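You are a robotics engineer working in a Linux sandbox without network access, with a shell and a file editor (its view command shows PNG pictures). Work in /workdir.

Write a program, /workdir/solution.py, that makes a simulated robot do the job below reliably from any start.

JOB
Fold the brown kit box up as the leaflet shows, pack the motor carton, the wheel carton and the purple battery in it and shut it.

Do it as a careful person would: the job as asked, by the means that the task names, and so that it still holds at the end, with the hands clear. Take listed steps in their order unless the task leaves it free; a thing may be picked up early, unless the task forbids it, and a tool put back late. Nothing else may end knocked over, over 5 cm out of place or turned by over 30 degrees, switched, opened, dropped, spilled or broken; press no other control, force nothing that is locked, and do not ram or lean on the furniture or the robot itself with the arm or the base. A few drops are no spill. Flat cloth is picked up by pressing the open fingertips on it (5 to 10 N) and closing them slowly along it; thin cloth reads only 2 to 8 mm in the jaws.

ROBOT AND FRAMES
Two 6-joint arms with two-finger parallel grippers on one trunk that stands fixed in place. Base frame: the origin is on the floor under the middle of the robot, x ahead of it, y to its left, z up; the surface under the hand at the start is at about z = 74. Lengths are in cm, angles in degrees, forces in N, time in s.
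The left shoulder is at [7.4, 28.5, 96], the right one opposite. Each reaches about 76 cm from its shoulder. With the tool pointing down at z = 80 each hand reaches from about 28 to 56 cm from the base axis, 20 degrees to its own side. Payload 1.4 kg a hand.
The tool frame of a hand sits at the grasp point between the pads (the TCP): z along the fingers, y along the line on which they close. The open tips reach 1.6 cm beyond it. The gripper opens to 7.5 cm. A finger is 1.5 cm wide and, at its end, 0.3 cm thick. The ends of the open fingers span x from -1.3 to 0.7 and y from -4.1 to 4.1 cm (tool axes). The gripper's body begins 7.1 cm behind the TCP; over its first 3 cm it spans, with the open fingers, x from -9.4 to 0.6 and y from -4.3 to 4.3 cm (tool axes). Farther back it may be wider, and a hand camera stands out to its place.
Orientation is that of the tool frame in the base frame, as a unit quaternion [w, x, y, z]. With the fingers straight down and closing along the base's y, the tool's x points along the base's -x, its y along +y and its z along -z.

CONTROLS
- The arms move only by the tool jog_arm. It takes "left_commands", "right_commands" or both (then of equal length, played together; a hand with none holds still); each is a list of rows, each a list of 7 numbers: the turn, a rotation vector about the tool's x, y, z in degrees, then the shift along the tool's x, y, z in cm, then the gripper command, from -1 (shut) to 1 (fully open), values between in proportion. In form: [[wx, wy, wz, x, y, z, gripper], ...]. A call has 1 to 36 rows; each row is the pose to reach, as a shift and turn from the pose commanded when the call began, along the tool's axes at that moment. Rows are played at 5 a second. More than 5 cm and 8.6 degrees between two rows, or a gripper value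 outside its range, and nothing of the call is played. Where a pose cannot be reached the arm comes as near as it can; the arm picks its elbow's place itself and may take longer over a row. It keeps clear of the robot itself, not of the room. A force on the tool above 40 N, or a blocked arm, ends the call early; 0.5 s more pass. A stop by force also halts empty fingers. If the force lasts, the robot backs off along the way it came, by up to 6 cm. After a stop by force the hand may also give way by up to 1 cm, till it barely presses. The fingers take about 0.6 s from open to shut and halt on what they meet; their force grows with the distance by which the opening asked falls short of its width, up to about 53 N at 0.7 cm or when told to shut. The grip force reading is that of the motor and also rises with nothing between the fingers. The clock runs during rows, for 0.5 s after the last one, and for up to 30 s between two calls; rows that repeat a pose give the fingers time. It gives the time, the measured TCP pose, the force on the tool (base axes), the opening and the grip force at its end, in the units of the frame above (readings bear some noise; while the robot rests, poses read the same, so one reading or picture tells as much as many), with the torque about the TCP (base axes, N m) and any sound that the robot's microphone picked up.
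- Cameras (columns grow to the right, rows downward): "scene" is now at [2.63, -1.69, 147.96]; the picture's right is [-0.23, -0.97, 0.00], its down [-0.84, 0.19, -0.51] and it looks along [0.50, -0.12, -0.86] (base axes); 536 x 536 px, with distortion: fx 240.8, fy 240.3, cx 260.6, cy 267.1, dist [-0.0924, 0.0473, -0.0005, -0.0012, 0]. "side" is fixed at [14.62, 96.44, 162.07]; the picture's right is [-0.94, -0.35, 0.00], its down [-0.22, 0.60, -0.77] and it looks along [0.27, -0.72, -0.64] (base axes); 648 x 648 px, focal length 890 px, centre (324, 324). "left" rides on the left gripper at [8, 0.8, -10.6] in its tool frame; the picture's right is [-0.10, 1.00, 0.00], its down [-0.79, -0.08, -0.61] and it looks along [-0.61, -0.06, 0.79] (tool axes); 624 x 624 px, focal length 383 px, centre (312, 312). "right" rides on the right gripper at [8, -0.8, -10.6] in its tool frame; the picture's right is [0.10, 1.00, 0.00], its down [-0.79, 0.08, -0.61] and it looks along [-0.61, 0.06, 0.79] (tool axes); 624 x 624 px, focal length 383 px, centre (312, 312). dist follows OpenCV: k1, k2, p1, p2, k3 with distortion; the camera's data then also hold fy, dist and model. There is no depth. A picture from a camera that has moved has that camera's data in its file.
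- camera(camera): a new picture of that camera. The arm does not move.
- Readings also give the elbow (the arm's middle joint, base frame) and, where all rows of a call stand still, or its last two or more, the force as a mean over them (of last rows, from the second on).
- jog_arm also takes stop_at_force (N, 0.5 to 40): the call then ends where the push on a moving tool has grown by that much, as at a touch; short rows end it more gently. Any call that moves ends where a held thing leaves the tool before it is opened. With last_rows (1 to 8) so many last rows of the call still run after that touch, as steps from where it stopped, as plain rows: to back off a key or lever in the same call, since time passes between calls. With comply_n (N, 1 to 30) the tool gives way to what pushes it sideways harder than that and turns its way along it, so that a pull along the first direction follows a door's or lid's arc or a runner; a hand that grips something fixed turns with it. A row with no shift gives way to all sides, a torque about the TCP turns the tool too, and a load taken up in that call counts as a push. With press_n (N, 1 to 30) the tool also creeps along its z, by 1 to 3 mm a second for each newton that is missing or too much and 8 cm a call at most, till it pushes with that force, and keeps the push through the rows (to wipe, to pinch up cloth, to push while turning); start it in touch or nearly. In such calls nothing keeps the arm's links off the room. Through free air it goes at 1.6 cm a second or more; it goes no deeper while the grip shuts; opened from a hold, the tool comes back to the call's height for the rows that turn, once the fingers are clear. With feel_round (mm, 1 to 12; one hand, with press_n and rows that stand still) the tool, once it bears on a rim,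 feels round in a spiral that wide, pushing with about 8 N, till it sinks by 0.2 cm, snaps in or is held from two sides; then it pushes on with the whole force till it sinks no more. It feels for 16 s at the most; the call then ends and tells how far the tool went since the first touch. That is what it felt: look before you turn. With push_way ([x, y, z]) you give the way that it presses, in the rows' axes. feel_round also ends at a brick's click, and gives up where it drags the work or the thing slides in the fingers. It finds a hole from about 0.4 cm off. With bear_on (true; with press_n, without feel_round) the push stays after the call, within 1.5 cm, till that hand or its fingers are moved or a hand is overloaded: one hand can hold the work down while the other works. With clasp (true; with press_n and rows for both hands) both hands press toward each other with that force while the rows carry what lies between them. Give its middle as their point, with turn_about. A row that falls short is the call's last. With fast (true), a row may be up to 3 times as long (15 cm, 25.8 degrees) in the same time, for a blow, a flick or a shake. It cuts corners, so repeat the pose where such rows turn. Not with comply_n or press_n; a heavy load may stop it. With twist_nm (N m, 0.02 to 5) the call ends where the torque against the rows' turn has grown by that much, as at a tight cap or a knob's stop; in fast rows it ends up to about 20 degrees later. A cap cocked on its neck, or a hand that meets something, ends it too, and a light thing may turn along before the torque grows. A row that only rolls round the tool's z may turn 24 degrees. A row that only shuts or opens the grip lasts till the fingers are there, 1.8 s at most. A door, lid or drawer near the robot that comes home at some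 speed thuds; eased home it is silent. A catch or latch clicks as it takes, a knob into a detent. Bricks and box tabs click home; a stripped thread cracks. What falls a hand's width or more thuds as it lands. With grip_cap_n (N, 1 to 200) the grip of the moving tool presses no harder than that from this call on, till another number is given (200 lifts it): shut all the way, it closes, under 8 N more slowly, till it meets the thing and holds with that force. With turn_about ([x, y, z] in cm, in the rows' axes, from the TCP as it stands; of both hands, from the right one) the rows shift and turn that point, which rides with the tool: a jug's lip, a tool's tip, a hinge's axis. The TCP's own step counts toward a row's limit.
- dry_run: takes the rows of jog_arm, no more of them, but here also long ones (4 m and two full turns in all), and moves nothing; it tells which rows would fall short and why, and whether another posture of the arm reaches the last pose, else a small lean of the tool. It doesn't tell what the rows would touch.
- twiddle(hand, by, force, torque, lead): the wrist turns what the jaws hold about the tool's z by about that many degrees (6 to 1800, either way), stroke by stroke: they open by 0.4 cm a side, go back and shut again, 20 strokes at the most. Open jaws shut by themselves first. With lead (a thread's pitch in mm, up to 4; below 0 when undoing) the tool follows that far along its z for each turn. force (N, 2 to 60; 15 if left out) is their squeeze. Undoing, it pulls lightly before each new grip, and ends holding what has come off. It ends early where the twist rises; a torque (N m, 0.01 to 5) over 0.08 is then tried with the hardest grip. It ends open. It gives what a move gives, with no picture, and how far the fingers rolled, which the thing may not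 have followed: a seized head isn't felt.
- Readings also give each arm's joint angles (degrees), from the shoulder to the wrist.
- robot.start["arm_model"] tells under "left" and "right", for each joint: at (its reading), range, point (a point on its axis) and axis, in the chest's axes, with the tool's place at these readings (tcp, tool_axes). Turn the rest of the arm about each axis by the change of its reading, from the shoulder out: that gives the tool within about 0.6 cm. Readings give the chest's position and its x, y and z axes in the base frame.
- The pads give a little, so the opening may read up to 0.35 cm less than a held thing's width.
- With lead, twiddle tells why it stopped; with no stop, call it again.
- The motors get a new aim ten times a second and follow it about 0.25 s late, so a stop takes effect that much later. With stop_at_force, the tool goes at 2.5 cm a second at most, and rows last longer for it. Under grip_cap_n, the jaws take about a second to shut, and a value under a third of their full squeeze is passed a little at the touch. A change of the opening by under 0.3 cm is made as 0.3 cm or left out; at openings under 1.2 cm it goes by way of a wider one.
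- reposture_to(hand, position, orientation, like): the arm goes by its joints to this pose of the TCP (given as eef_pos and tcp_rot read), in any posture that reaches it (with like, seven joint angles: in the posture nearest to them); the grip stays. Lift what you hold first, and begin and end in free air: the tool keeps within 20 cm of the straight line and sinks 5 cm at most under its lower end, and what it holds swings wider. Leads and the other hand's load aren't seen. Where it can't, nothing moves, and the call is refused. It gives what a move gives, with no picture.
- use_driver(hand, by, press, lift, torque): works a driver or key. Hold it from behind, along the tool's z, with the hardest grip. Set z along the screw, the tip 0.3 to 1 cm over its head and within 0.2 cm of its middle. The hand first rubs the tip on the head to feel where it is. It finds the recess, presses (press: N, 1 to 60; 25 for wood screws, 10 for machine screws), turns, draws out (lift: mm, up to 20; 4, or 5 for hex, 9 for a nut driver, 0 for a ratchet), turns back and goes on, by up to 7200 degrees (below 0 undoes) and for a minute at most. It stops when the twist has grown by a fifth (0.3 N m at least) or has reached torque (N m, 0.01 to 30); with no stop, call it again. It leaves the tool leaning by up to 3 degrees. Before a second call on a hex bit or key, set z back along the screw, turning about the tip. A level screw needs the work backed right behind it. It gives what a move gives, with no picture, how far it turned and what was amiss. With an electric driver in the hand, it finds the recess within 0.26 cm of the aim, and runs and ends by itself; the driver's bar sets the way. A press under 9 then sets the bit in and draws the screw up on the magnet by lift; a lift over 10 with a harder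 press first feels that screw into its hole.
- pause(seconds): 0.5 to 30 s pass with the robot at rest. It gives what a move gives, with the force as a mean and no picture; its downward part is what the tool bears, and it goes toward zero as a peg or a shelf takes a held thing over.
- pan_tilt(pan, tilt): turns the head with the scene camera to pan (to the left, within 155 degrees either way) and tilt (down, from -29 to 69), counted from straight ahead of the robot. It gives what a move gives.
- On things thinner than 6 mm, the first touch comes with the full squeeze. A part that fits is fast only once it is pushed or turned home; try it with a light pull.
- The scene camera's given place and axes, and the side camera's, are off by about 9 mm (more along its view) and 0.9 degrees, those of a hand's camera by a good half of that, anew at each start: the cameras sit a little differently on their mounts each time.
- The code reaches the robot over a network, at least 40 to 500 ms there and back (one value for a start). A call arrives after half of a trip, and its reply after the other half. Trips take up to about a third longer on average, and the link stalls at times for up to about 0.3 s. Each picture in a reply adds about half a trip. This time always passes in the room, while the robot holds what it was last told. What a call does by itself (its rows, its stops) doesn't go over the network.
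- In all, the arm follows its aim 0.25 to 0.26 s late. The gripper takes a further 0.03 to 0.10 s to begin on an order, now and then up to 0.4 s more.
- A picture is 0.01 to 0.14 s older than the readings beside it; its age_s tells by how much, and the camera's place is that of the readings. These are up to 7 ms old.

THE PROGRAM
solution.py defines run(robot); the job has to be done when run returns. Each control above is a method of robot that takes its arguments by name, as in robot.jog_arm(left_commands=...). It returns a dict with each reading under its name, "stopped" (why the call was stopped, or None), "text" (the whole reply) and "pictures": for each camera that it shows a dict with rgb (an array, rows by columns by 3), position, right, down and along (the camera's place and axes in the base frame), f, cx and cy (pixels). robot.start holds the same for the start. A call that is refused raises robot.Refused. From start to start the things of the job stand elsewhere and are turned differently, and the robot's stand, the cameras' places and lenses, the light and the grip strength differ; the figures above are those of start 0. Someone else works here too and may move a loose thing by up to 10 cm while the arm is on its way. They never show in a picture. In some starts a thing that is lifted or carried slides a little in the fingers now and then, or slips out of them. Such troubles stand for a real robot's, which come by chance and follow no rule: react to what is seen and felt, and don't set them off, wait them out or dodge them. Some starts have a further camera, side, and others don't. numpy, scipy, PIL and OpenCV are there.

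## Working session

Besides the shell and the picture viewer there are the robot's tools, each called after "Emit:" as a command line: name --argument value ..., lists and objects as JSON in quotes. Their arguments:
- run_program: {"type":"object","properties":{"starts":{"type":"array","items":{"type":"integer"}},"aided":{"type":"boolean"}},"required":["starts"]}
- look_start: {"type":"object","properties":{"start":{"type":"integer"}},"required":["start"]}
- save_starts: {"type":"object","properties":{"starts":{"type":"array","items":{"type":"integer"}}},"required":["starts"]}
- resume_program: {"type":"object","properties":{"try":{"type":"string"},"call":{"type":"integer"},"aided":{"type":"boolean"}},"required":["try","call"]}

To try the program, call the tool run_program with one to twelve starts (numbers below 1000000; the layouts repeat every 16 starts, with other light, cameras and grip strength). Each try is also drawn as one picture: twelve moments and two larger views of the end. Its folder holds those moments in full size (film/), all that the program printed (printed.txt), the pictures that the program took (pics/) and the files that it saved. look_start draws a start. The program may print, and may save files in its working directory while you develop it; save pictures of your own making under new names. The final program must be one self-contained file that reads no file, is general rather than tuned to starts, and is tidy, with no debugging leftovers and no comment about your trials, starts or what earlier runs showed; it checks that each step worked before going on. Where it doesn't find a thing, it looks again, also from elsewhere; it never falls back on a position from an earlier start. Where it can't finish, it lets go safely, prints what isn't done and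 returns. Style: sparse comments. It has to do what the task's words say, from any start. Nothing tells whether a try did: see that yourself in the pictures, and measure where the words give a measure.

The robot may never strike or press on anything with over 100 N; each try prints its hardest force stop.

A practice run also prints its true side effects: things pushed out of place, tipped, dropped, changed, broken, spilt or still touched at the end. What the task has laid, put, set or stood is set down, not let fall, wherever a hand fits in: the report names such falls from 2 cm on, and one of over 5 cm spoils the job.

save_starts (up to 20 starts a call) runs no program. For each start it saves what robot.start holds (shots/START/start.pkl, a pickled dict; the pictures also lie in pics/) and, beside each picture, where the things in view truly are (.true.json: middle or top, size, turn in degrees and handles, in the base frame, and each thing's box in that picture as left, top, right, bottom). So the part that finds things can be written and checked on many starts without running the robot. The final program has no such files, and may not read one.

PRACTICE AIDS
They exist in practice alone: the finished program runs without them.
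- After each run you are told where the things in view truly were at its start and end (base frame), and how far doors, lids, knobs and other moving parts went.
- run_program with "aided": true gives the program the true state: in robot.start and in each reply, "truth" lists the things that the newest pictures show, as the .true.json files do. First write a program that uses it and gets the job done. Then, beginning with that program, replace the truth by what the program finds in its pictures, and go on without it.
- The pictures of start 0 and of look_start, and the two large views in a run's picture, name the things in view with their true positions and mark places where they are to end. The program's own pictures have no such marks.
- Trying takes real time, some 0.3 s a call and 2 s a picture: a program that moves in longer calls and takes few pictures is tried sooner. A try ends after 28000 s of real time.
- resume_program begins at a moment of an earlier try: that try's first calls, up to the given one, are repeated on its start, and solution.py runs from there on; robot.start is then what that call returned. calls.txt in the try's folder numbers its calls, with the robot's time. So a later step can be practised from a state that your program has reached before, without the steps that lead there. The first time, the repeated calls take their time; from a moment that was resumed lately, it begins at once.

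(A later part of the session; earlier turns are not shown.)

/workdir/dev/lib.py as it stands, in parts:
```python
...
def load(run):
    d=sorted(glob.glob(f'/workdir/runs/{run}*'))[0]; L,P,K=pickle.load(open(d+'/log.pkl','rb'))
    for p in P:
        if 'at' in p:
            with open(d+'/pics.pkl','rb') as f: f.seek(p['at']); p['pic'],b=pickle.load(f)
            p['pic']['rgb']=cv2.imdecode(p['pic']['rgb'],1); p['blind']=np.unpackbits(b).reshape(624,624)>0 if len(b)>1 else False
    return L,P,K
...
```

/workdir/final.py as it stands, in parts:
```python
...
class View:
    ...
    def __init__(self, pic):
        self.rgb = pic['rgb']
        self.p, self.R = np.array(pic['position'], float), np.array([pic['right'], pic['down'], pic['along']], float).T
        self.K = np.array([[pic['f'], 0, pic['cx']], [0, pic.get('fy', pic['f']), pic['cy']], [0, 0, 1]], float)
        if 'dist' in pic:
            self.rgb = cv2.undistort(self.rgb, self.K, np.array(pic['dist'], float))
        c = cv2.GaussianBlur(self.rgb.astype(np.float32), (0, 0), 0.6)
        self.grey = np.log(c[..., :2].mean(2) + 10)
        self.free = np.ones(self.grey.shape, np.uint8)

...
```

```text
truly, at the end (base frame, cm): brown kit box middle [39.5, 8.5, 74.1], turned -3.0 degrees; motor carton middle [43.0, 8.7, 75.9], turned -94.0 degrees; brown kit box inside top [39.5, 8.7, 74.3], turned -3.0 degrees; wheel carton middle [35.8, 11.6, 75.5], turned -3.0 degrees; purple battery middle [35.4, 5.4, 75.1], turned 177.0 degrees; brown kit box wall top middle [39.1, 0.2, 79.0], turned to 82.4 degrees (shut 90.0, open 0.0); brown kit box left front ear middle [32.9, 0.5, 76.6], turned to 89.6 degrees (shut 90.0, open 0.0); brown kit box lid flap middle [39.2, 1.0, 77.3], turned to 87.8 degrees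 (shut 90.0, open 0.0); brown kit box front wall middle [39.1, -0.1, 76.6], turned to 89.5 degrees (shut 90.0, open 0.0); brown kit box inner wall middle [39.1, 0.6, 76.7], turned to 96.7 degrees (shut 90.0, open 0.0); brown kit box left back ear middle [33.5, 17.2, 76.6], turned to 90.0 degrees (shut 90.0, open 0.0); brown kit box back wall middle [40.0, 17.3, 76.6], turned to 87.4 degrees (shut 90.0, open 0.0); brown kit box lid middle [39.6, 9.2, 79.1], turned to 91.7 degrees (shut 90.0, open 0.0); brown kit box left lid wing middle [31.0, 9.3, 77.2], turned to 94.6 degrees (shut 90.0, open 0.0); brown kit box right front ear middle [45.4, -0.1, 76.6], turned to 89.6 degrees (shut 90.0, open 0.0); brown kit box left side middle [30.4, 9.0, 76.6], turned to 89.6 degrees (shut 90.0, open 0.0)
truly, parts that move: brown kit box left front ear turns from 90 (shut) to 0 (open) degrees: -0 at the start, -27.8 to 163.9 on the way, 89.6 at the end; brown kit box front wall turns from 90 (shut) to 0 (open) degrees: -0 at the start, -0.1 to 90.6 on the way, 89.5 at the end; brown kit box wall top turns from 90 (shut) to 0 (open) degrees: -0 at the start, -0 to 97.8 on the way, 82.4 at the end; brown kit box left side turns from 90 (shut) to 0 (open) degrees: 0 at the start, 0 to 148 on the way, 89.6 at the end; brown kit box inner wall turns from 90 (shut) to 0 (open) degrees: 0 at the start, 0 to 110.6 on the way, 96.7 at the end; brown kit box right front ear turns from 90 (shut) to 0 (open) degrees: -0 at the start, -34.5 to 172 on the way, 89.6 at the end; brown kit box right side turns from 90 (shut) to 0 (open) degrees: 0 at the start, 0 to 149.6 on the way, 89.6 at the end; brown kit box left back ear turns from 90 (shut) to 0 (open) degrees: 0 at the start, -27.8 to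 170.7 on the way, 90 at the end
pack motor carton: a move fell short
the box is folded, packed and shut

start 1006: the program ran to its end; ended at 1212 s after 485 calls; force stops 0; side effects: none; picture: runs/163_start1006/film.png
truly, at the start (base frame, cm): brown kit box middle [49.5, 20.9, 74.1], turned 25.0 degrees; motor carton middle [43.9, -16.2, 75.9], turned 103.0 degrees; brown kit box inside top [49.5, 21.0, 74.3], turned 25.0 degrees; wheel carton middle [51.2, -14.8, 75.6], turned 103.0 degrees; purple battery middle [58.6, -13.3, 75.2], turned 98.0 degrees; brown kit box left side middle [39.0, 16.0, 74.1], turned to 0.0 degrees (shut 90.0, open 0.0); brown kit box left back ear middle [34.4, 26.0, 74.1], turned to 0.0 degrees (shut 90.0, open 0.0); brown kit box left front ear middle [43.8, 5.8, 74.1], turned to -0.0 degrees (shut 90.0, open 0.0); brown kit box back wall middle [44.9, 30.9, 74.1], turned to -0.0 degrees (shut 90.0, open 0.0); brown kit box left lid wing middle [30.7, 36.4, 74.1], turned to 0.0 degrees (shut 90.0, open 0.0); blue parts tray middle [51.2, -14.8, 74.6], turned 101.0 degrees; brown kit box front wall middle [54.2, 10.8, 74.1], turned to -0.0 degrees (shut 90.0, open 0.0); brown kit box wall top middle [55.3, 8.4, 74.1], turned to -0.0 degrees (shut 90.0, open 0.0); brown kit box lid middle [40.5, 40.5, 74.1], turned to -0.0 degrees (shut 90.0, open 0.0); brown kit box inner wall middle [56.5, 5.9, 74.1], turned to 0.0 degrees (shut 90.0, open 0.0); brown kit box right side middle [60.0, 25.7, 74.1], turned to 0.0 degrees (shut 90.0, open 0.0)
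truly, at the end (base frame, cm): brown kit box middle [42.4, 8.0, 74.1], turned 1.0 degrees; motor carton middle [45.7, 8.8, 75.8], turned 90.0 degrees; brown kit box inside top [42.4, 8.2, 74.3], turned 1.0 degrees; brown kit box wall top middle [42.5, -0.3, 79.0], turned to 81.4 degrees (shut 90.0, open 0.0); brown kit box left front ear middle [36.2, -0.4, 76.6], turned to 89.6 degrees (shut 90.0, open 0.0); brown kit box front wall middle [42.5, -0.7, 76.6], turned to 89.5 degrees (shut 90.0, open 0.0); brown kit box inner wall middle [42.5, 0.0, 76.7], turned to 97.7 degrees (shut 90.0, open 0.0); brown kit box lid flap middle [42.5, 0.5, 76.7], turned to 86.1 degrees (shut 90.0, open 0.0); brown kit box left back ear middle [35.9, 16.3, 76.6], turned to 89.4 degrees (shut 90.0, open 0.0); brown kit box back wall middle [42.3, 16.8, 76.6], turned to 87.5 degrees (shut 90.0, open 0.0); brown kit box lid middle [42.4, 8.7, 78.8], turned to 93.6 degrees (shut 90.0, open 0.0); brown kit box left lid wing middle [33.8, 8.4, 76.9], turned to 94.7 degrees (shut 90.0, open 0.0); brown kit box left side middle [33.2, 7.9, 76.6], turned to 89.9 degrees (shut 90.0, open 0.0); brown kit box right front ear middle [48.7, -0.3, 76.6], turned to 89.6 degrees (shut 90.0, open 0.0); brown kit box right back ear middle [48.8, 16.4, 76.6], turned to 89.4 degrees (shut 90.0, open 0.0); blue parts tray middle [51.2, -14.8, 74.6], turned 101.0 degrees
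truly, parts that move: brown kit box left side turns from 90 (shut) to 0 (open) degrees: 0 at the start, 0 to 148.9 on the way, 89.9 at the end; brown kit box left back ear turns from 90 (shut) to 0 (open) degrees: 0 at the start, -31.7 to 171.9 on the way, 89.4 at the end; brown kit box left front ear turns from 90 (shut) to 0 (open) degrees: -0 at the start, -31.1 to 170.9 on the way, 89.6 at the end; brown kit box back wall turns from 90 (shut) to 0 (open) degrees: -0 at the start, -0.1 to 90.6 on the way, 87.5 at the end; brown kit box left lid wing turns from 90 (shut) to 0 (open) degrees: 0 at the start, 0 to 171.4 on the way, 94.7 at the end; brown kit box front wall turns from 90 (shut) to 0 (open) degrees: -0 at the start, -0.1 to 90.6 on the way, 89.5 at the end; brown kit box wall top turns from 90 (shut) to 0 (open) degrees: -0 at the start, -0 to 97.7 on the way, 81.4 at the end; brown kit box lid turns from 90 (shut) to 0 (open) degrees: -0 at the start, -2.7 to 94.7 on the way, 93.6 at the end
the box is folded, packed and shut

start 1007: the program ran to its end; ended at 1401 s after 499 calls; force stops 0; side effects: none; picture: runs/163_start1007/film.png
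truly, at the start (base frame, cm): brown kit box middle [44.2, 9.1, 74.1], turned 148.0 degrees; motor carton middle [54.3, -29.5, 75.9], turned -44.0 degrees; brown kit box inside top [44.1, 8.9, 74.3], turned 148.0 degrees; wheel carton middle [48.9, -34.6, 75.6], turned -44.0 degrees; purple battery middle [43.5, -39.8, 75.2], turned -49.0 degrees; brown kit box right back ear middle [28.6, 5.8, 74.1], turned to 0.0 degrees (shut 90.0, open 0.0); brown kit box right side middle [34.4, 15.2, 74.1], turned to 0.0 degrees (shut 90.0, open 0.0); brown kit box back wall middle [38.3, -0.3, 74.1], turned to -0.0 degrees (shut 90.0, open 0.0); brown kit box lid flap middle [27.4, -17.8, 74.1], turned to 0.0 degrees (shut 90.0, open 0.0); brown kit box right lid wing middle [23.6, -3.9, 74.1], turned to 0.0 degrees (shut 90.0, open 0.0); brown kit box right front ear middle [40.4, 24.7, 74.1], turned to -0.0 degrees (shut 90.0, open 0.0); brown kit box lid middle [32.7, -9.3, 74.1], turned to -0.0 degrees (shut 90.0, open 0.0); brown kit box left lid wing middle [41.5, -15.1, 74.1], turned to 0.0 degrees (shut 90.0, open 0.0); brown kit box front wall middle [50.1, 18.5, 74.1], turned to -0.0 degrees (shut 90.0, open 0.0); brown kit box left back ear middle [48.2, -6.4, 74.1], turned to 0.0 degrees (shut 90.0, open 0.0); brown kit box left side middle [54.0, 2.9, 74.1], turned to 0.0 degrees (shut 90.0, open 0.0)
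truly, at the end (base frame, cm): brown kit box middle [41.6, 9.8, 74.1], turned -2.0 degrees; motor carton middle [44.9, 10.3, 75.8], turned 88.0 degrees; brown kit box inside top [41.6, 10.0, 74.3], turned -2.0 degrees; wheel carton middle [37.7, 12.7, 75.5], turned -2.0 degrees; purple battery middle [39.6, 6.6, 75.1], turned 88.0 degrees; brown kit box wall top middle [41.3, 1.5, 79.0], turned to 79.8 degrees (shut 90.0, open 0.0); brown kit box left front ear middle [35.1, 1.7, 76.6], turned to 89.6 degrees (shut 90.0, open 0.0); brown kit box front wall middle [41.3, 1.1, 76.6], turned to 89.5 degrees (shut 90.0, open 0.0); brown kit box inner wall middle [41.3, 1.8, 76.7], turned to 99.2 degrees (shut 90.0, open 0.0); brown kit box lid flap middle [41.4, 2.3, 76.6], turned to 85.8 degrees (shut 90.0, open 0.0); brown kit box left back ear middle [35.4, 18.4, 76.6], turned to 89.6 degrees (shut 90.0, open 0.0); brown kit box back wall middle [41.9, 18.6, 76.6], turned to 87.5 degrees (shut 90.0, open 0.0); brown kit box lid middle [41.6, 10.5, 78.7], turned to 93.9 degrees (shut 90.0, open 0.0); brown kit box right front ear middle [47.6, 1.3, 76.6], turned to 89.6 degrees (shut 90.0, open 0.0); brown kit box left lid wing middle [33.1, 10.5, 76.9], turned to 95.5 degrees (shut 90.0, open 0.0); brown kit box left side middle [32.5, 10.1, 76.6], turned to 89.6 degrees (shut 90.0, open 0.0)
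truly, parts that move: brown kit box right back ear turns from 90 (shut) to 0 (open) degrees: 0 at the start, -41.6 to 172 on the way, 89.8 at the end; brown kit box right side turns from 90 (shut) to 0 (open) degrees: 0 at the start, 0 to 151 on the way, 89.6 at the end; brown kit box back wall turns from 90 (shut) to 0 (open) degrees: -0 at the start, -0.2 to 90.6 on the way, 87.5 at the end; brown kit box lid flap turns from 90 (shut) to 0 (open) degrees: 0 at the start, -11 to 123.4 on the way, 85.8 at the end; brown kit box right lid wing turns from 90 (shut) to 0 (open) degrees: 0 at the start, 0 to 169.2 on the way, 93.8 at the end; brown kit box right front ear turns from 90 (shut) to 0 (open) degrees: -0 at the start, -40.1 to 172 on the way, 89.6 at the end; brown kit box lid turns from 90 (shut) to 0 (open) degrees: -0 at the start, -1.2 to 94.6 on the way, 93.9 at the end; brown kit box left lid wing turns from 90 (shut) to 0 (open) degrees: 0 at the start, 0 to 171.9 on the way, 95.5 at the end
the box is folded, packed and shut

start 1008: the program ran to its end; ended at 1202 s after 486 calls; force stops 0; side effects: none; picture: runs/163_start1008/film.png
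truly, at the start (base frame, cm): brown kit box middle [47.5, 4.8, 74.1], turned 3.0 degrees; motor carton middle [43.5, -32.7, 75.9], turned 139.0 degrees; brown kit box inside top [47.5, 5.0, 74.3], turned 3.0 degrees; wheel carton middle [48.7, -27.3, 75.6], turned 139.0 degrees; purple battery middle [53.9, -21.9, 75.2], turned 134.0 degrees; brown kit box left side middle [35.9, 4.3, 74.1], turned to 0.0 degrees (shut 90.0, open 0.0); brown kit box left front ear middle [36.5, -6.9, 74.1], turned to -0.0 degrees (shut 90.0, open 0.0); brown kit box left back ear middle [35.5, 15.3, 74.1], turned to 0.0 degrees (shut 90.0, open 0.0); blue parts tray middle [48.7, -27.3, 74.6], turned 137.0 degrees; brown kit box inner wall middle [48.2, -11.7, 74.1], turned to 0.0 degrees (shut 90.0, open 0.0); brown kit box wall top middle [48.1, -9.0, 74.1], turned to -0.0 degrees (shut 90.0, open 0.0); brown kit box front wall middle [48.0, -6.2, 74.1], turned to -0.0 degrees (shut 90.0, open 0.0); brown kit box back wall middle [47.0, 15.9, 74.1], turned to -0.0 degrees (shut 90.0, open 0.0); brown kit box left lid wing middle [36.0, 26.3, 74.1], turned to 0.0 degrees (shut 90.0, open 0.0); brown kit box lid middle [46.5, 26.4, 74.1], turned to 0.0 degrees (shut 90.0, open 0.0); brown kit box right side middle [59.0, 5.3, 74.1], turned to 0.0 degrees (shut 90.0, open 0.0)
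truly, at the end (base frame, cm): brown kit box middle [40.3, 9.4, 74.1], turned -2.0 degrees; motor carton middle [43.4, 10.6, 75.8], turned -92.0 degrees; brown kit box inside top [40.3, 9.6, 74.3], turned -2.0 degrees; wheel carton middle [36.2, 13.1, 75.5], turned 177.0 degrees; purple battery middle [36.1, 6.2, 75.1], turned -93.0 degrees; brown kit box wall top middle [40.0, 1.1, 79.0], turned to 80.8 degrees (shut 90.0, open 0.0); brown kit box left front ear middle [33.7, 1.4, 76.6], turned to 89.6 degrees (shut 90.0, open 0.0); brown kit box front wall middle [39.9, 0.8, 76.6], turned to 89.5 degrees (shut 90.0, open 0.0); brown kit box inner wall middle [40.0, 1.5, 76.7], turned to 98.2 degrees (shut 90.0, open 0.0); brown kit box lid flap middle [40.0, 1.9, 76.6], turned to 86.0 degrees (shut 90.0, open 0.0); brown kit box left back ear middle [34.2, 18.1, 76.6], turned to 89.7 degrees (shut 90.0, open 0.0); brown kit box back wall middle [40.7, 18.2, 76.6], turned to 87.5 degrees (shut 90.0, open 0.0); brown kit box lid middle [40.3, 10.2, 78.8], turned to 93.7 degrees (shut 90.0, open 0.0); brown kit box left lid wing middle [31.8, 10.2, 76.9], turned to 94.6 degrees (shut 90.0, open 0.0); brown kit box left side middle [31.2, 9.8, 76.6], turned to 89.6 degrees (shut 90.0, open 0.0); brown kit box right front ear middle [46.2, 0.8, 76.6], turned to 89.6 degrees (shut 90.0, open 0.0)
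truly, parts that move: brown kit box left side turns from 90 (shut) to 0 (open) degrees: 0 at the start, -0.1 to 148.5 on the way, 89.6 at the end; brown kit box left front ear turns from 90 (shut) to 0 (open) degrees: -0 at the start, -29.4 to 170.4 on the way, 89.6 at the end; brown kit box left back ear turns from 90 (shut) to 0 (open) degrees: 0 at the start, -30 to 172 on the way, 89.7 at the end; brown kit box inner wall turns from 90 (shut) to 0 (open) degrees: 0 at the start, 0 to 110.2 on the way, 98.2 at the end; brown kit box wall top turns from 90 (shut) to 0 (open) degrees: -0 at the start, -0 to 97.9 on the way, 80.8 at the end; brown kit box front wall turns from 90 (shut) to 0 (open) degrees: -0 at the start, -0.1 to 90.6 on the way, 89.5 at the end; brown kit box back wall turns from 90 (shut) to 0 (open) degrees: -0 at the start, -0 to 90.6 on the way, 87.5 at the end; brown kit box left lid wing turns from 90 (shut) to 0 (open) degrees: 0 at the start, 0 to 171.6 on the way, 94.6 at the end
the box is folded, packed and shut

start 1009: the program ran to its end; ended at 1164 s after 463 calls; force stops 0; side effects: none; picture: runs/163_start1009/film.png
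truly, at the start (base frame, cm): brown kit box middle [49.5, 17.7, 74.1], turned 6.0 degrees; motor carton middle [58.7, -11.8, 75.9], turned -66.0 degrees; brown kit box inside top [49.5, 17.9, 74.3], turned 6.0 degrees; wheel carton middle [51.8, -14.6, 75.6], turned -66.0 degrees; purple battery middle [44.9, -17.4, 75.2], turned -71.0 degrees; brown kit box left side middle [38.0, 16.6, 74.1], turned to 0.0 degrees (shut 90.0, open 0.0); brown kit box left front ear middle [39.1, 5.4, 74.1], turned to -0.0 degrees (shut 90.0, open 0.0); brown kit box left back ear middle [37.0, 27.5, 74.1], turned to 0.0 degrees (shut 90.0, open 0.0); brown kit box front wall middle [50.6, 6.7, 74.1], turned to -0.0 degrees (shut 90.0, open 0.0); brown kit box wall top middle [50.9, 3.9, 74.1], turned to -0.0 degrees (shut 90.0, open 0.0); brown kit box inner wall middle [51.2, 1.3, 74.1], turned to 0.0 degrees (shut 90.0, open 0.0); brown kit box back wall middle [48.5, 28.7, 74.1], turned to -0.0 degrees (shut 90.0, open 0.0); blue parts tray middle [51.8, -14.6, 74.6], turned -68.0 degrees; brown kit box left lid wing middle [36.9, 38.5, 74.1], turned to 0.0 degrees (shut 90.0, open 0.0); brown kit box right side middle [61.1, 18.8, 74.1], turned to 0.0 degrees (shut 90.0, open 0.0); brown kit box right front ear middle [62.1, 7.6, 74.1], turned to -0.0 degrees (shut 90.0, open 0.0)
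truly, at the end (base frame, cm): brown kit box middle [40.7, 10.4, 74.1], turned 1.0 degrees; motor carton middle [44.5, 10.4, 75.8], turned 90.0 degrees; brown kit box inside top [40.7, 10.6, 74.3], turned 1.0 degrees; wheel carton middle [37.0, 13.1, 75.5], turned 3.0 degrees; purple battery middle [37.0, 7.5, 75.1], turned -90.0 degrees; brown kit box wall top middle [40.8, 2.1, 79.0], turned to 81.7 degrees (shut 90.0, open 0.0); brown kit box left front ear middle [34.6, 2.0, 76.6], turned to 89.6 degrees (shut 90.0, open 0.0); brown kit box front wall middle [40.8, 1.7, 76.6], turned to 89.5 degrees (shut 90.0, open 0.0); brown kit box inner wall middle [40.8, 2.5, 76.7], turned to 97.4 degrees (shut 90.0, open 0.0); brown kit box lid flap middle [40.8, 2.9, 76.7], turned to 86.3 degrees (shut 90.0, open 0.0); brown kit box left back ear middle [34.2, 18.7, 76.6], turned to 89.8 degrees (shut 90.0, open 0.0); brown kit box back wall middle [40.6, 19.2, 76.6], turned to 87.5 degrees (shut 90.0, open 0.0); brown kit box lid middle [40.7, 11.1, 78.8], turned to 93.5 degrees (shut 90.0, open 0.0); brown kit box left lid wing middle [32.1, 10.8, 76.9], turned to 93.7 degrees (shut 90.0, open 0.0); brown kit box left side middle [31.6, 10.3, 76.6], turned to 89.6 degrees (shut 90.0, open 0.0); brown kit box right front ear middle [47.1, 2.2, 76.6], turned to 89.6 degrees (shut 90.0, open 0.0)
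truly, parts that move: brown kit box left side turns from 90 (shut) to 0 (open) degrees: 0 at the start, 0 to 148 on the way, 89.6 at the end; brown kit box left front ear turns from 90 (shut) to 0 (open) degrees: -0 at the start, -27.8 to 169.3 on the way, 89.6 at the end; brown kit box left back ear turns from 90 (shut) to 0 (open) degrees: 0 at the start, -27.8 to 170.1 on the way, 89.8 at the end; brown kit box front wall turns from 90 (shut) to 0 (open) degrees: -0 at the start, -0.1 to 90.6 on the way, 89.5 at the end; brown kit box wall top turns from 90 (shut) to 0 (open) degrees: -0 at the start, -0 to 97.8 on the way, 81.7 at the end; brown kit box inner wall turns from 90 (shut) to 0 (open) degrees: 0 at the start, 0 to 110 on the way, 97.4 at the end; brown kit box back wall turns from 90 (shut) to 0 (open) degrees: -0 at the start, -0.1 to 90.6 on the way, 87.5 at the end; brown kit box left lid wing turns from 90 (shut) to 0 (open) degrees: 0 at the start, 0 to 170 on the way, 93.7 at the end
the box is folded, packed and shut

start 1010: the program ran to its end; ended at 1309 s after 524 calls; force stops 0; side effects: none; picture: runs/163_start1010/film.png
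truly, at the start (base frame, cm): brown kit box middle [49.2, 17.0, 74.1], turned 1.0 degrees; motor carton middle [49.7, -8.0, 75.9], turned 0.0 degrees; brown kit box inside top [49.2, 17.2, 74.3], turned 1.0 degrees; wheel carton middle [49.5, -15.5, 75.6], turned 0.0 degrees; purple battery middle [49.3, -23.0, 75.2], turned -5.0 degrees; brown kit box left side middle [37.6, 16.8, 74.1], turned to 0.0 degrees (shut 90.0, open 0.0); brown kit box left front ear middle [37.9, 5.5, 74.1], turned to -0.0 degrees (shut 90.0, open 0.0); brown kit box left back ear middle [37.4, 27.8, 74.1], turned to 0.0 degrees (shut 90.0, open 0.0); blue parts tray middle [49.5, -15.5, 74.6], turned -2.0 degrees; brown kit box front wall middle [49.5, 6.0, 74.1], turned to -0.0 degrees (shut 90.0, open 0.0); brown kit box wall top middle [49.5, 3.2, 74.1], turned to -0.0 degrees (shut 90.0, open 0.0); brown kit box inner wall middle [49.6, 0.5, 74.1], turned to 0.0 degrees (shut 90.0, open 0.0); brown kit box back wall middle [48.9, 28.1, 74.1], turned to -0.0 degrees (shut 90.0, open 0.0); brown kit box left lid wing middle [38.1, 38.7, 74.1], turned to 0.0 degrees (shut 90.0, open 0.0); brown kit box right side middle [60.8, 17.3, 74.1], turned to 0.0 degrees (shut 90.0, open 0.0); brown kit box right front ear middle [61.0, 6.1, 74.1], turned to -0.0 degrees (shut 90.0, open 0.0)
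truly, at the end (base frame, cm): brown kit box middle [40.5, 9.7, 74.1], turned -3.0 degrees; motor carton middle [44.5, 9.9, 75.8], turned 87.0 degrees; brown kit box inside top [40.5, 9.9, 74.3], turned -3.0 degrees; wheel carton middle [37.2, 12.6, 75.5], turned -3.0 degrees; purple battery middle [36.9, 6.5, 75.1], turned 87.0 degrees; brown kit box wall top middle [40.1, 1.4, 79.0], turned to 84.2 degrees (shut 90.0, open 0.0); brown kit box left front ear middle [33.9, 1.7, 76.6], turned to 89.6 degrees (shut 90.0, open 0.0); brown kit box lid flap middle [40.2, 2.2, 77.2], turned to 87.6 degrees (shut 90.0, open 0.0); brown kit box front wall middle [40.1, 1.0, 76.6], turned to 89.4 degrees (shut 90.0, open 0.0); brown kit box inner wall middle [40.1, 1.7, 76.7], turned to 94.9 degrees (shut 90.0, open 0.0); brown kit box left back ear middle [34.4, 18.3, 76.6], turned to 89.8 degrees (shut 90.0, open 0.0); brown kit box back wall middle [40.9, 18.5, 76.6], turned to 87.4 degrees (shut 90.0, open 0.0); brown kit box lid middle [40.5, 10.4, 79.0], turned to 91.9 degrees (shut 90.0, open 0.0); brown kit box left lid wing middle [32.0, 10.5, 77.2], turned to 95.2 degrees (shut 90.0, open 0.0); brown kit box right front ear middle [46.4, 1.1, 76.6], turned to 89.6 degrees (shut 90.0, open 0.0); brown kit box left side middle [31.4, 10.1, 76.6], turned to 89.7 degrees (shut 90.0, open 0.0)
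truly, parts that move: brown kit box left side turns from 90 (shut) to 0 (open) degrees: 0 at the start, -0.1 to 150.2 on the way, 89.7 at the end; brown kit box left front ear turns from 90 (shut) to 0 (open) degrees: -0 at the start, -37.1 to 166.7 on the way, 89.6 at the end; brown kit box left back ear turns from 90 (shut) to 0 (open) degrees: 0 at the start, -37.6 to 169.5 on the way, 89.8 at the end; brown kit box front wall turns from 90 (shut) to 0 (open) degrees: -0 at the start, -0.1 to 90.6 on the way, 89.4 at the end; brown kit box wall top turns from 90 (shut) to 0 (open) degrees: -0 at the start, -0 to 97.9 on the way, 84.2 at the end; brown kit box inner wall turns from 90 (shut) to 0 (open) degrees: 0 at the start, 0 to 109 on the way, 94.9 at the end; brown kit box back wall turns from 90 (shut) to 0 (open) degrees: -0 at the start, -0.8 to 90.6 on the way, 87.4 at the end; brown kit box left lid wing turns from 90 (shut) to 0 (open) degrees: 0 at the start, 0 to 171.3 on the way, 95.2 at the end
the box is folded, packed and shut

start 1011: the program ran to its end; ended at 1160 s after 441 calls; force stops 0; side effects: none; picture: runs/163_start1011/film.png
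truly, at the start (base frame, cm): brown kit box middle [38.3, 10.3, 74.1], turned 4.0 degrees; motor carton middle [39.7, -20.1, 75.9], turned 8.0 degrees; brown kit box inside top [38.3, 10.5, 74.3], turned 4.0 degrees; wheel carton middle [40.4, -27.6, 75.6], turned 8.0 degrees; purple battery middle [41.2, -35.0, 75.2], turned 3.0 degrees; blue parts tray middle [40.4, -27.6, 74.6], turned 6.0 degrees; brown kit box left side middle [26.8, 9.6, 74.1], turned to 0.0 degrees (shut 90.0, open 0.0); brown kit box left front ear middle [27.5, -1.6, 74.1], turned to -0.0 degrees (shut 90.0, open 0.0); brown kit box front wall middle [39.0, -0.7, 74.1], turned to -0.0 degrees (shut 90.0, open 0.0); brown kit box left back ear middle [26.1, 20.6, 74.1], turned to 0.0 degrees (shut 90.0, open 0.0); brown kit box back wall middle [37.6, 21.4, 74.1], turned to -0.0 degrees (shut 90.0, open 0.0); brown kit box wall top middle [39.1, -3.5, 74.1], turned to -0.0 degrees (shut 90.0, open 0.0); brown kit box inner wall middle [39.3, -6.1, 74.1], turned to 0.0 degrees (shut 90.0, open 0.0); brown kit box right side middle [49.8, 11.1, 74.1], turned to 0.0 degrees (shut 90.0, open 0.0); brown kit box right front ear middle [50.5, -0.2, 74.1], turned to -0.0 degrees (shut 90.0, open 0.0); brown kit box right back ear middle [49.1, 22.1, 74.1], turned to 0.0 degrees (shut 90.0, open 0.0)
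truly, at the end (base frame, cm): brown kit box middle [39.9, 10.8, 74.1], turned 1.0 degrees; motor carton middle [43.2, 11.1, 75.8], turned 90.0 degrees; brown kit box inside top [39.9, 11.0, 74.3], turned 1.0 degrees; wheel carton middle [36.2, 13.8, 75.5], turned 89.0 degrees; purple battery middle [36.1, 7.5, 75.1], turned 91.0 degrees; brown kit box wall top middle [40.0, 2.5, 79.0], turned to 80.9 degrees (shut 90.0, open 0.0); brown kit box left front ear middle [33.7, 2.4, 76.6], turned to 89.6 degrees (shut 90.0, open 0.0); brown kit box front wall middle [40.0, 2.1, 76.6], turned to 89.5 degrees (shut 90.0, open 0.0); brown kit box inner wall middle [40.0, 2.8, 76.7], turned to 98.1 degrees (shut 90.0, open 0.0); brown kit box lid flap middle [40.0, 3.3, 76.8], turned to 86.6 degrees (shut 90.0, open 0.0); brown kit box left back ear middle [33.3, 19.1, 76.6], turned to 89.7 degrees (shut 90.0, open 0.0); brown kit box back wall middle [39.8, 19.6, 76.6], turned to 87.5 degrees (shut 90.0, open 0.0); brown kit box lid middle [39.9, 11.5, 78.9], turned to 93.1 degrees (shut 90.0, open 0.0); brown kit box left lid wing middle [31.3, 11.1, 77.0], turned to 95.1 degrees (shut 90.0, open 0.0); brown kit box right front ear middle [46.2, 2.5, 76.6], turned to 89.6 degrees (shut 90.0, open 0.0); brown kit box left side middle [30.7, 10.7, 76.6], turned to 89.6 degrees (shut 90.0, open 0.0)
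truly, parts that move: brown kit box left side turns from 90 (shut) to 0 (open) degrees: 0 at the start, 0 to 147.9 on the way, 89.6 at the end; brown kit box left front ear turns from 90 (shut) to 0 (open) degrees: -0 at the start, -27.8 to 170.4 on the way, 89.6 at the end; brown kit box front wall turns from 90 (shut) to 0 (open) degrees: -0 at the start, -0.1 to 90.6 on the way, 89.5 at the end; brown kit box left back ear turns from 90 (shut) to 0 (open) degrees: 0 at the start, -27.8 to 170.4 on the way, 89.7 at the end; brown kit box back wall turns from 90 (shut) to 0 (open) degrees: -0 at the start, -0.1 to 90.6 on the way, 87.5 at the end; brown kit box wall top turns from 90 (shut) to 0 (open) degrees: -0 at the start, -0 to 98.4 on the way, 80.9 at the end; brown kit box inner wall turns from 90 (shut) to 0 (open) degrees: 0 at the start, 0 to 110.9 on the way, 98.1 at the end; brown kit box right side turns from 90 (shut) to 0 (open) degrees: 0 at the start, 0 to 149.3 on the way, 89.6 at the end
the box is folded, packed and shut
```

View /workdir/runs/163_start1006/film.png

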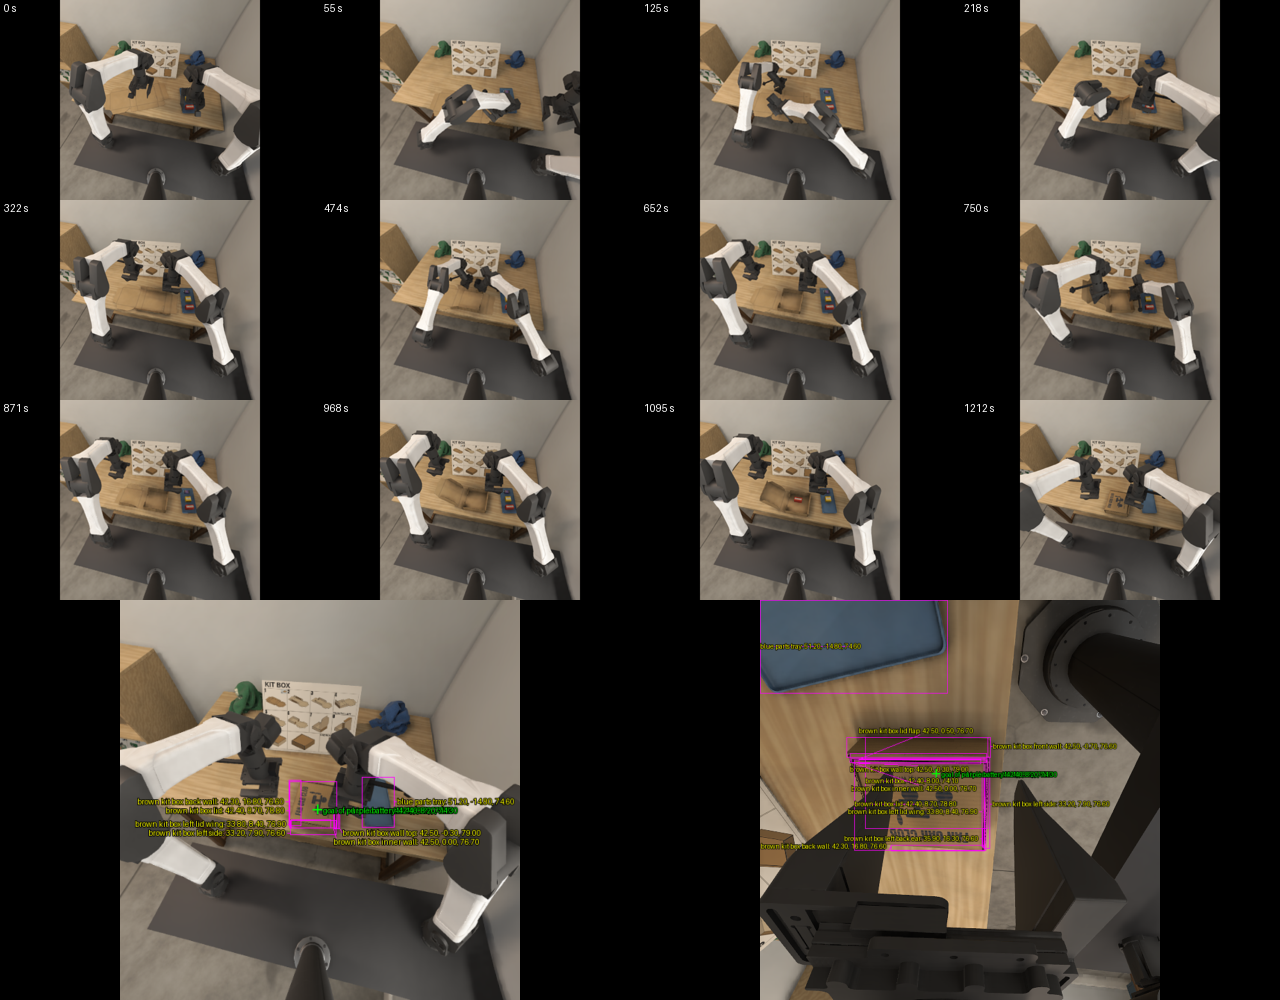

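```bash
cd /workdir && ls runs/163_start1006 runs/163_start1006/film; ls runs/163_start1006/pics | tail -12; ls runs/163_start1006/pics | wc -l
```

```text
runs/163_start1006:
calls.txt
film
film.png
pics
printed.txt
solution.py

runs/163_start1006/film:
00_0s.png
01_55s.png
02_125s.png
03_218s.png
04_322s.png
05_474s.png
06_652s.png
07_750s.png
08_871s.png
09_968s.png
10_1095s.png
11_1212s.png
505_right.json
505_right.png
519_left.json
519_left.png
520_right.json
520_right.png
521_scene.json
521_scene.png
523_left.json
523_left.png
524_right.json
524_right.png
294
```

```bash
cd /workdir && cat > tmp/endm.py <<'E'
import sys,glob,cv2,numpy as np,os
pre=sys.argv[1]
tiles=[]
for d in sorted(glob.glob(f'runs/{pre}_start*')):
    sc=sorted(glob.glob(d+'/pics/*_scene.png'),key=lambda f:int(os.path.basename(f).split('_')[0]))
    row=[]
    for f in sc[-2:]:
        im=cv2.imread(f);h,w=im.shape[:2]
        import json
        j=json.load(open(f[:-4]+'.json'))
        p=np.array(j['position']);R=np.array([j['right'],j['down'],j['along']])
        q=R@(np.array([40,4,76.])-p);fx=j.get('f',j.get('fx'))
        c=(q[:2]/q[2]*fx+(j['cx'],j['cy'])).astype(int)
        r=int(fx*0.33)
        im=cv2.copyMakeBorder(im,r,r,r,r,0)
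        t=cv2.resize(im[c[1]+r//4:c[1]+2*r-r//4,c[0]:c[0]+2*r],(300,225),interpolation=cv2.INTER_CUBIC)
        cv2.putText(t,d.split('start')[1],(4,16),0,0.55,(0,255,255),2)
        row.append(t)
    tiles.append(np.hstack(row))
while len(tiles)%2: tiles.append(tiles[0]*0)
cv2.imwrite('tmp/endm.png',np.vstack([np.hstack(tiles[i:i+2]) for i in range(0,len(tiles),2)]))
E
python3 tmp/endm.py 163
```

```text
(no output)
```

View /workdir/tmp/endm.png

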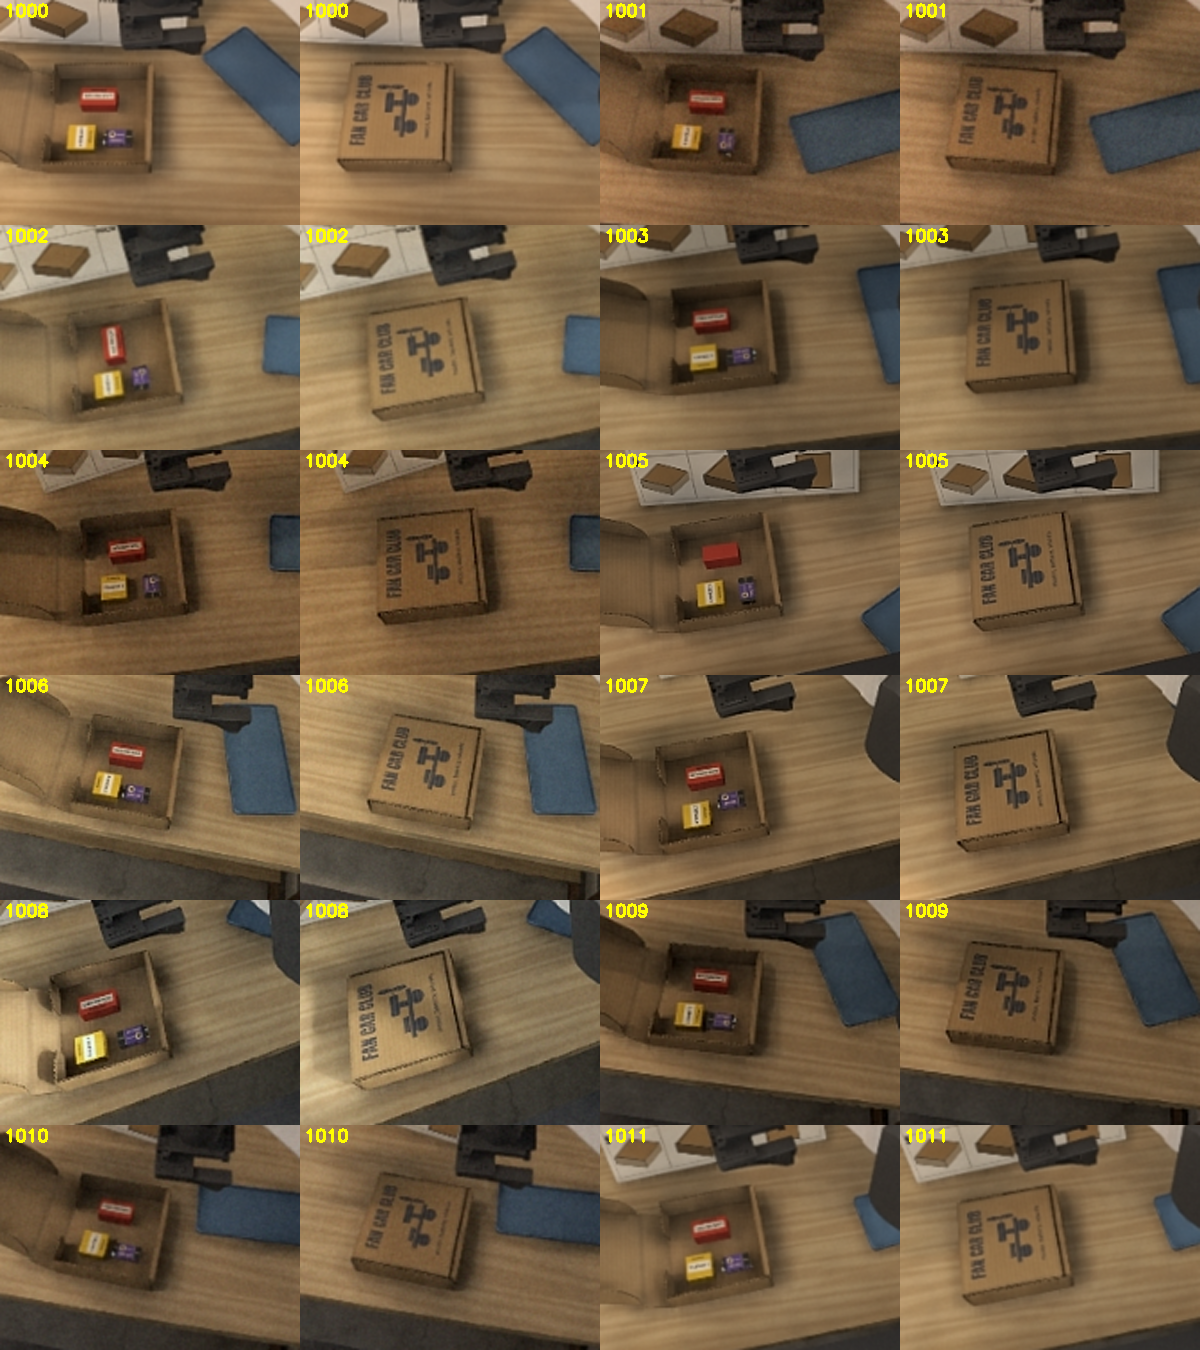

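```bash
cd /workdir && cat dev/pack.py dev/item.py; grep -n "fell short" -B3 -A3 dev/body.py | head -60
```

```text
SPOTS = {'motor carton': (3.8, 0.8), 'wheel carton': (-3.4, 3.2), 'purple battery': (-3.4, -2.8)}


def item_grip(point, heading, tilt, gap, side=0.0):
    """The jaws about a thing on the surface at that point, with the fingers pointing along the heading and down."""
    ahead = rot(Z, heading) @ X
    R = rot(ahead, side) @ tool(ahead * sin(tilt) - Z * cos(tilt), -ahead)
    return Aim(point + 1.15 * Z, R, gap, at=V(-0.2, 0, 1.0))


def crowding(grip, obstacles):
    """How many of the points lie where the fingers go."""
    x, y, z = ((obstacles - grip.tcp) @ grip.R).T
    return ((z < 1.9) & (x < 1.1) & (x > 0.93 * z - 3.2) & (abs(abs(y) - grip.gap / 2 - 0.25) < 0.7)).sum()


def choose_grip(arm, item, obstacles, margin):
    """The grip on the thing that is in reach, least crowded and least askew, and the width that it shuts on."""
    options = []
    for quarter, tilt, side, spare in itertools.product(range(4), (15, 22, 29, 36), (0, 9, -9, 18, -18), (2.4, 1.2)):
        width = item.size[1 - quarter % 2]
        grip = item_grip(item.foot, item.yaw + 90 * quarter, tilt, min(width + spare, OPEN), side)
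        lack = margin - min(arm.margin(grip), arm.margin(grip.shifted(8 * Z)))
        cost = abs(side) * width ** 2 / 90 + abs(tilt - 22) / 14 + 0.2 * width + 2 * (width > 5.5) - spare
        cost += np.interp(lack, (-2, 0, 8, 200), (0, 0.5, 6, 40))
        cost += 2 * min(crowding(grip, obstacles), 3) + 0.5 * (np.linalg.norm(rotvec(arm.aim.R.T @ grip.R)) > 25)
        options.append((cost, len(options), grip, width))
    return min(options)[2:]


def choose_spot(box, item, width, others):
    """The free place in the box that is nearest to the one meant for the thing."""
    half, taken = V(width, item.size[:2].sum() - width) / 2, box.local(others)[:, :2]
    shifts = np.array(list(itertools.product(np.arange(-10, 10.1, 0.5), repeat=2)))
    spots = [p for p in SPOTS[item.name] + shifts if (abs(p - (0, 0.4)) + half < (7.3, 6.1)).all()]
    cost = lambda p: (abs(taken - p) < half + (1.5, 0.7)).all(1).sum() + 0.1 * np.linalg.norm(p - SPOTS[item.name])
    return box.at(*min(spots, key=cost), CARD)


def find(body, box, item):
    """Looks over the table from several places till the thing shows."""
    for x, y, heading in (33, -27, 0), (30, -30, -35), (41, -22, 10), (30, -8, 20), (*box.at(0, -12, 0)[:2], 80):
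        ahead = rot(Z, heading) @ X
        body.swing(right=Aim((x, y, TABLE + 22), tool(0.25 * ahead - Z, -ahead), OPEN))
        if item.sight([body.view('right'), body.view('scene')], body.table):
            return
    raise Trouble(f'the {item} was not found')


def approach(body, box, item, obstacles):
    """Brings the right hand over the thing till it is seen to lie where the fingers will go down."""
    arm, fill = body.arm['right'], 0
    for _ in range(6):
        if item.foot is None:
            find(body, box, item)
        grip, width = choose_grip(arm, item, obstacles, 8 + 2 * box.tries['pack ' + item.name])
        above = grip.shifted(-3 * grip.R[:, 2] + 5 * Z)
        if fill > 0.3 and np.linalg.norm(arm.aim.tcp
                                         - above.tcp) < 2.5 and np.linalg.norm(rotvec(arm.aim.R.T @ above.R)) < 25:
            return grip, width
        body.swing(right=above.but(gap=OPEN))
        fill = item.sight([body.view('right')], body.table)
        if not fill:
            item.foot = None
    raise Trouble(f'the {item} could not be made out')


def lay_down(body, item, grip, obstacles):
    """Lays a thing that stands on end on its side, with a push at its top to where there is most room."""
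    way = max((rot(Z, item.yaw + 90 * k) @ X for k in range(4)),
              key=lambda w: np.linalg.norm(obstacles - item.foot - 5 * w, axis=1).min())
    top = grip.but(gap=0).shifted((item.size[2] - 1.8) * Z)
    item.foot = None
    body.go(right=[top.shifted(4 * Z - 4.5 * way), top.shifted(-4.5 * way),
                   top.shifted(2 * way), top.shifted(2 * way + 5 * Z)], step=1.0)


def pack(body, box, item, items):
    arm, walls = body.arm['right'], box.outline()
    others = np.vstack([np.zeros((0, 3))]
                       + [other.top() for other in items if other is not item and other.foot is not None])
    obstacles = np.vstack([walls[walls[:, 2] > TABLE + 1.2], others])
    grip, width = approach(body, box, item, obstacles)
    if item.packed(box):
        return
    if item.size[2] > HEADROOM:
        return lay_down(body, item, grip, obstacles)
    item.laid, held = False, grip.but(gap=0)
    holds = lambda: abs(arm.gap - width + 0.1) < 0.7
    body.go(right=[grip.shifted(4 * Z), grip], step=1.2, hold=1, spare=0.4)
    body.go(right=held, hold=6, grip_cap_n=30)
    state(body, box, f'gripped {width}', 'right')  #DEV
    spot = choose_spot(box, item, width, others)
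    down = item_grip(spot, box.place[2] + 90, 24, 0)
    legs = ((held.shifted(7 * Z), {}), (down.shifted(7.5 * Z), {'by_joints': True}),
            ([down.shifted(Z), down.but(F=-3 * Z)], {'step': 0.8}))
    try:
        for aims, options in legs:
            if holds():
                body.go(right=aims, hold=2, **options)
    except Trouble:
        if holds():
            body.go(right=[arm.aim.but(gap=0).shifted(2 * Z), held.shifted(7 * Z), held], hold=2)
        raise
    state(body, box, 'set', 'right')  #DEV
    if not holds():
        raise Trouble(f'the {item} is not in the fingers')
    free = down.but(gap=min(width + 1.4, OPEN))
    body.go(right=[down, free, free, free.shifted(4 * Z), free.shifted(8 * Z)], rows=2, grip_cap_n=200)
    item.foot, item.yaw, item.laid = spot, box.place[2] + 90 * (width == item.size[1]), True


ITEMS = {'motor carton': (6.2, 3.2, 3.0), 'wheel carton': (4.4, 4.4, 2.4), 'purple battery': (4.8, 2.6, 1.7)}
HEADROOM = 4.5
CUBE = np.array(list(itertools.product((-0.5, 0.5), (-0.5, 0.5), (0, 1))))
CUBE_TOP = np.array(list(itertools.product(*[np.linspace(-0.5, 0.5, 6)] * 2, [1])))


def hues(view):
    """How much redder and bluer than the wood each pixel is, and where the colour of each thing shows."""
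    c = np.log(cv2.GaussianBlur(view.rgb.astype(np.float32), (0, 0), 1.1 if view.arm else 0.7) + 8)
    hue = c[..., ::2] - c[..., 1:2]
    red, blue = np.moveaxis(hue - np.median(hue[view.free > 0], 0), 2, 0)
    masks = (red > 0.33) & (blue < 0.45), (blue < -0.4) & (abs(red) < 0.17), (blue > 0.48) & (red > -0.15)
    return red, blue, {name: mask & ~view.blind for name, mask in zip(ITEMS, masks)}


def hull(shape, points):
    return cv2.fillConvexPoly(np.zeros(shape, np.uint8),
                              cv2.convexHull(np.round(points * 8).astype(np.int32)), 1, shift=3)


class Item:
    """A thing to pack: its length, width and height as it lies, the middle of its underside, and its turn."""
    def __init__(self, name):
        self.name, self.size, self.foot, self.yaw, self.laid = name, V(*ITEMS[name]), None, 0.0, False

    def __str__(self):
        return self.name

    def corners(self):
        return self.foot + CUBE * self.size @ rot(Z, self.yaw).T

    def top(self):
        return self.foot + CUBE_TOP * self.size @ rot(Z, self.yaw).T

    def packed(self, box):
        """Whether it was set down in the box, clear of where wings and flap go; after some tries it is enough that it
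        lies inside."""
        lenient = box.tries['pack ' + self.name] > 3
        if self.foot is None or self.size[2] > HEADROOM:
            return False
        return (self.laid or lenient) and (abs(box.local(self.corners())[:, :2] - (0, 0.4)) < V(7.9, 7) + lenient).all()

    def patch(self, view, mask, table):
        """The middle of the largest patch of its colour on the table, if there is one."""
        P = plane(np.arange(table.edge - 2, 76, 0.25), np.arange(table.end - 3, 48, 0.25), TABLE + 2)
        shown = view.sample(mask.astype(np.float32), view.project(P)) * ((P - view.p) @ view.R[:, 2] > 5)
        dense = cv2.GaussianBlur(shown, (0, 0), 7)
        if dense.max() > 0.05:
            near = P[(shown > 0.3) & (np.linalg.norm(P - P.reshape(-1, 3)[dense.argmax()], axis=2) < 7)]
            return np.percentile(near, (3, 97), axis=0).mean(0) if len(near) else None

    def fit(self, view, table):
        """Fits its outline to what differs from the surroundings in a view: how fully that fills it, its place and its
        size."""
        red, blue, masks = hues(view)
        point = self.patch(view, masks[self.name], table)
        coloured = point is not None
        if not coloured:
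            point = self.foot
        if point is None or (point - view.p) @ view.R[:, 2] < 12:
            return 0, None, self.size * 0
        around = lambda r: view.project(V(*point[:2], TABLE) + CUBE * (2 * r, 2 * r, 4))
        low, high = around(6).min(0).astype(int), around(6).max(0).astype(int)
        pixels = np.stack(np.meshgrid(*map(np.arange, low, high)), -1)
        crop = lambda image: view.sample(image.astype(np.float32), pixels)
        bins = tuple(np.clip((crop(c) + 1.6) * 25, 0, 79).astype(int) for c in (red, blue))
        shown = crop(np.ones_like(red) * ~view.blind)
        ring = shown * (hull(shown.shape, around(3.8) - low) == 0)
        usual = np.zeros((80, 80))
        np.add.at(usual, bins, ring / max(ring.sum(), 1))
        odds = np.clip(np.log(0.004 / (cv2.GaussianBlur(usual, (0, 0), 0.8)[bins] + 1e-9)), -0.8, 0.8) * shown
        odds[crop(sum(masks.values())) > 0] = -1
        own = np.argwhere((cv2.morphologyEx(crop(masks[self.name]), cv2.MORPH_OPEN, np.ones((2, 2))) > 0)
                          & (hull(shown.shape, around(5) - low) > 0))
        if len(own):
            odds[hull(odds.shape, own[:, ::-1]) > 0] = 1

        def cover(x, size):
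            corners = view.project(V(*x[:2], TABLE + CARD) + CUBE * size @ rot(Z, 20 * x[2]).T) - low
            return hull(odds.shape, corners) + 2 * hull(odds.shape, corners[1::2])
        cost = lambda x, size: -(odds * cover(x, size)).sum()
        outline = lambda x, size: (odds * (cover(x, size) > 0)).sum()
        fill = lambda x, size: -cost(x, size) / max(cover(x, size).sum(), 1)

        def best(*size):
            starts = sorted((V(*point[:2], turn) for turn in np.arange(0, 9, 0.75)), key=lambda x: cost(x, size))[:3]
            options = lambda x: dict(initial_simplex=x + 0.8 * np.eye(4, 3), xatol=0.04, fatol=np.inf)
            fits = [minimize(cost, x, (size,), 'Nelder-Mead', options=options(x)) for x in starts]
            return min(fits, key=lambda fit: fit.fun).x, V(*size)
        a, b, c = ITEMS[self.name]
        flat, on_side, on_end = best(a, b, c), best(a, c, b), best(b, c, a)
        found = flat if cost(*flat) <= 0.9 * cost(*on_side) else on_side
        if view.arm and fill(*on_end) > 0.85 and outline(*on_end) > 1.1 * outline(*found):
            found = on_end
        share = fill(*found)
        return (max(share, 0.05) if coloured else share * (share > 0.5)) * (1 if view.arm else 0.6), *found

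    def sight(self, views, table):
        """Takes its place from the view that shows it best, and tells how well that is. A poor view only counts if it
        has moved."""
        fill, x, size = max((self.fit(view, table) for view in views),
                            key=lambda found: (found[2][2] > HEADROOM, found[0]))
        note_item(self, fill, x, size, views)  #DEV
        if fill > 0.4 or fill and (self.foot is None or np.linalg.norm(x[:2] - self.foot[:2]) > 3.5):
            self.foot, self.yaw, self.size = V(*x[:2], TABLE + CARD), 20 * x[2], size
        return fill
262-                for arm in self.arm.values():
263-                    arm.rest()
264-                if spare < 0 or not slid:
265:                    raise Trouble(reply['stopped'] or 'a move fell short')
266-            if slid or short.size:
267-                return self.play({h: p[numbers[last] + 1:] or p[-1:] for h, p in paths.items()}, spare, **options)
268-        return reply
```

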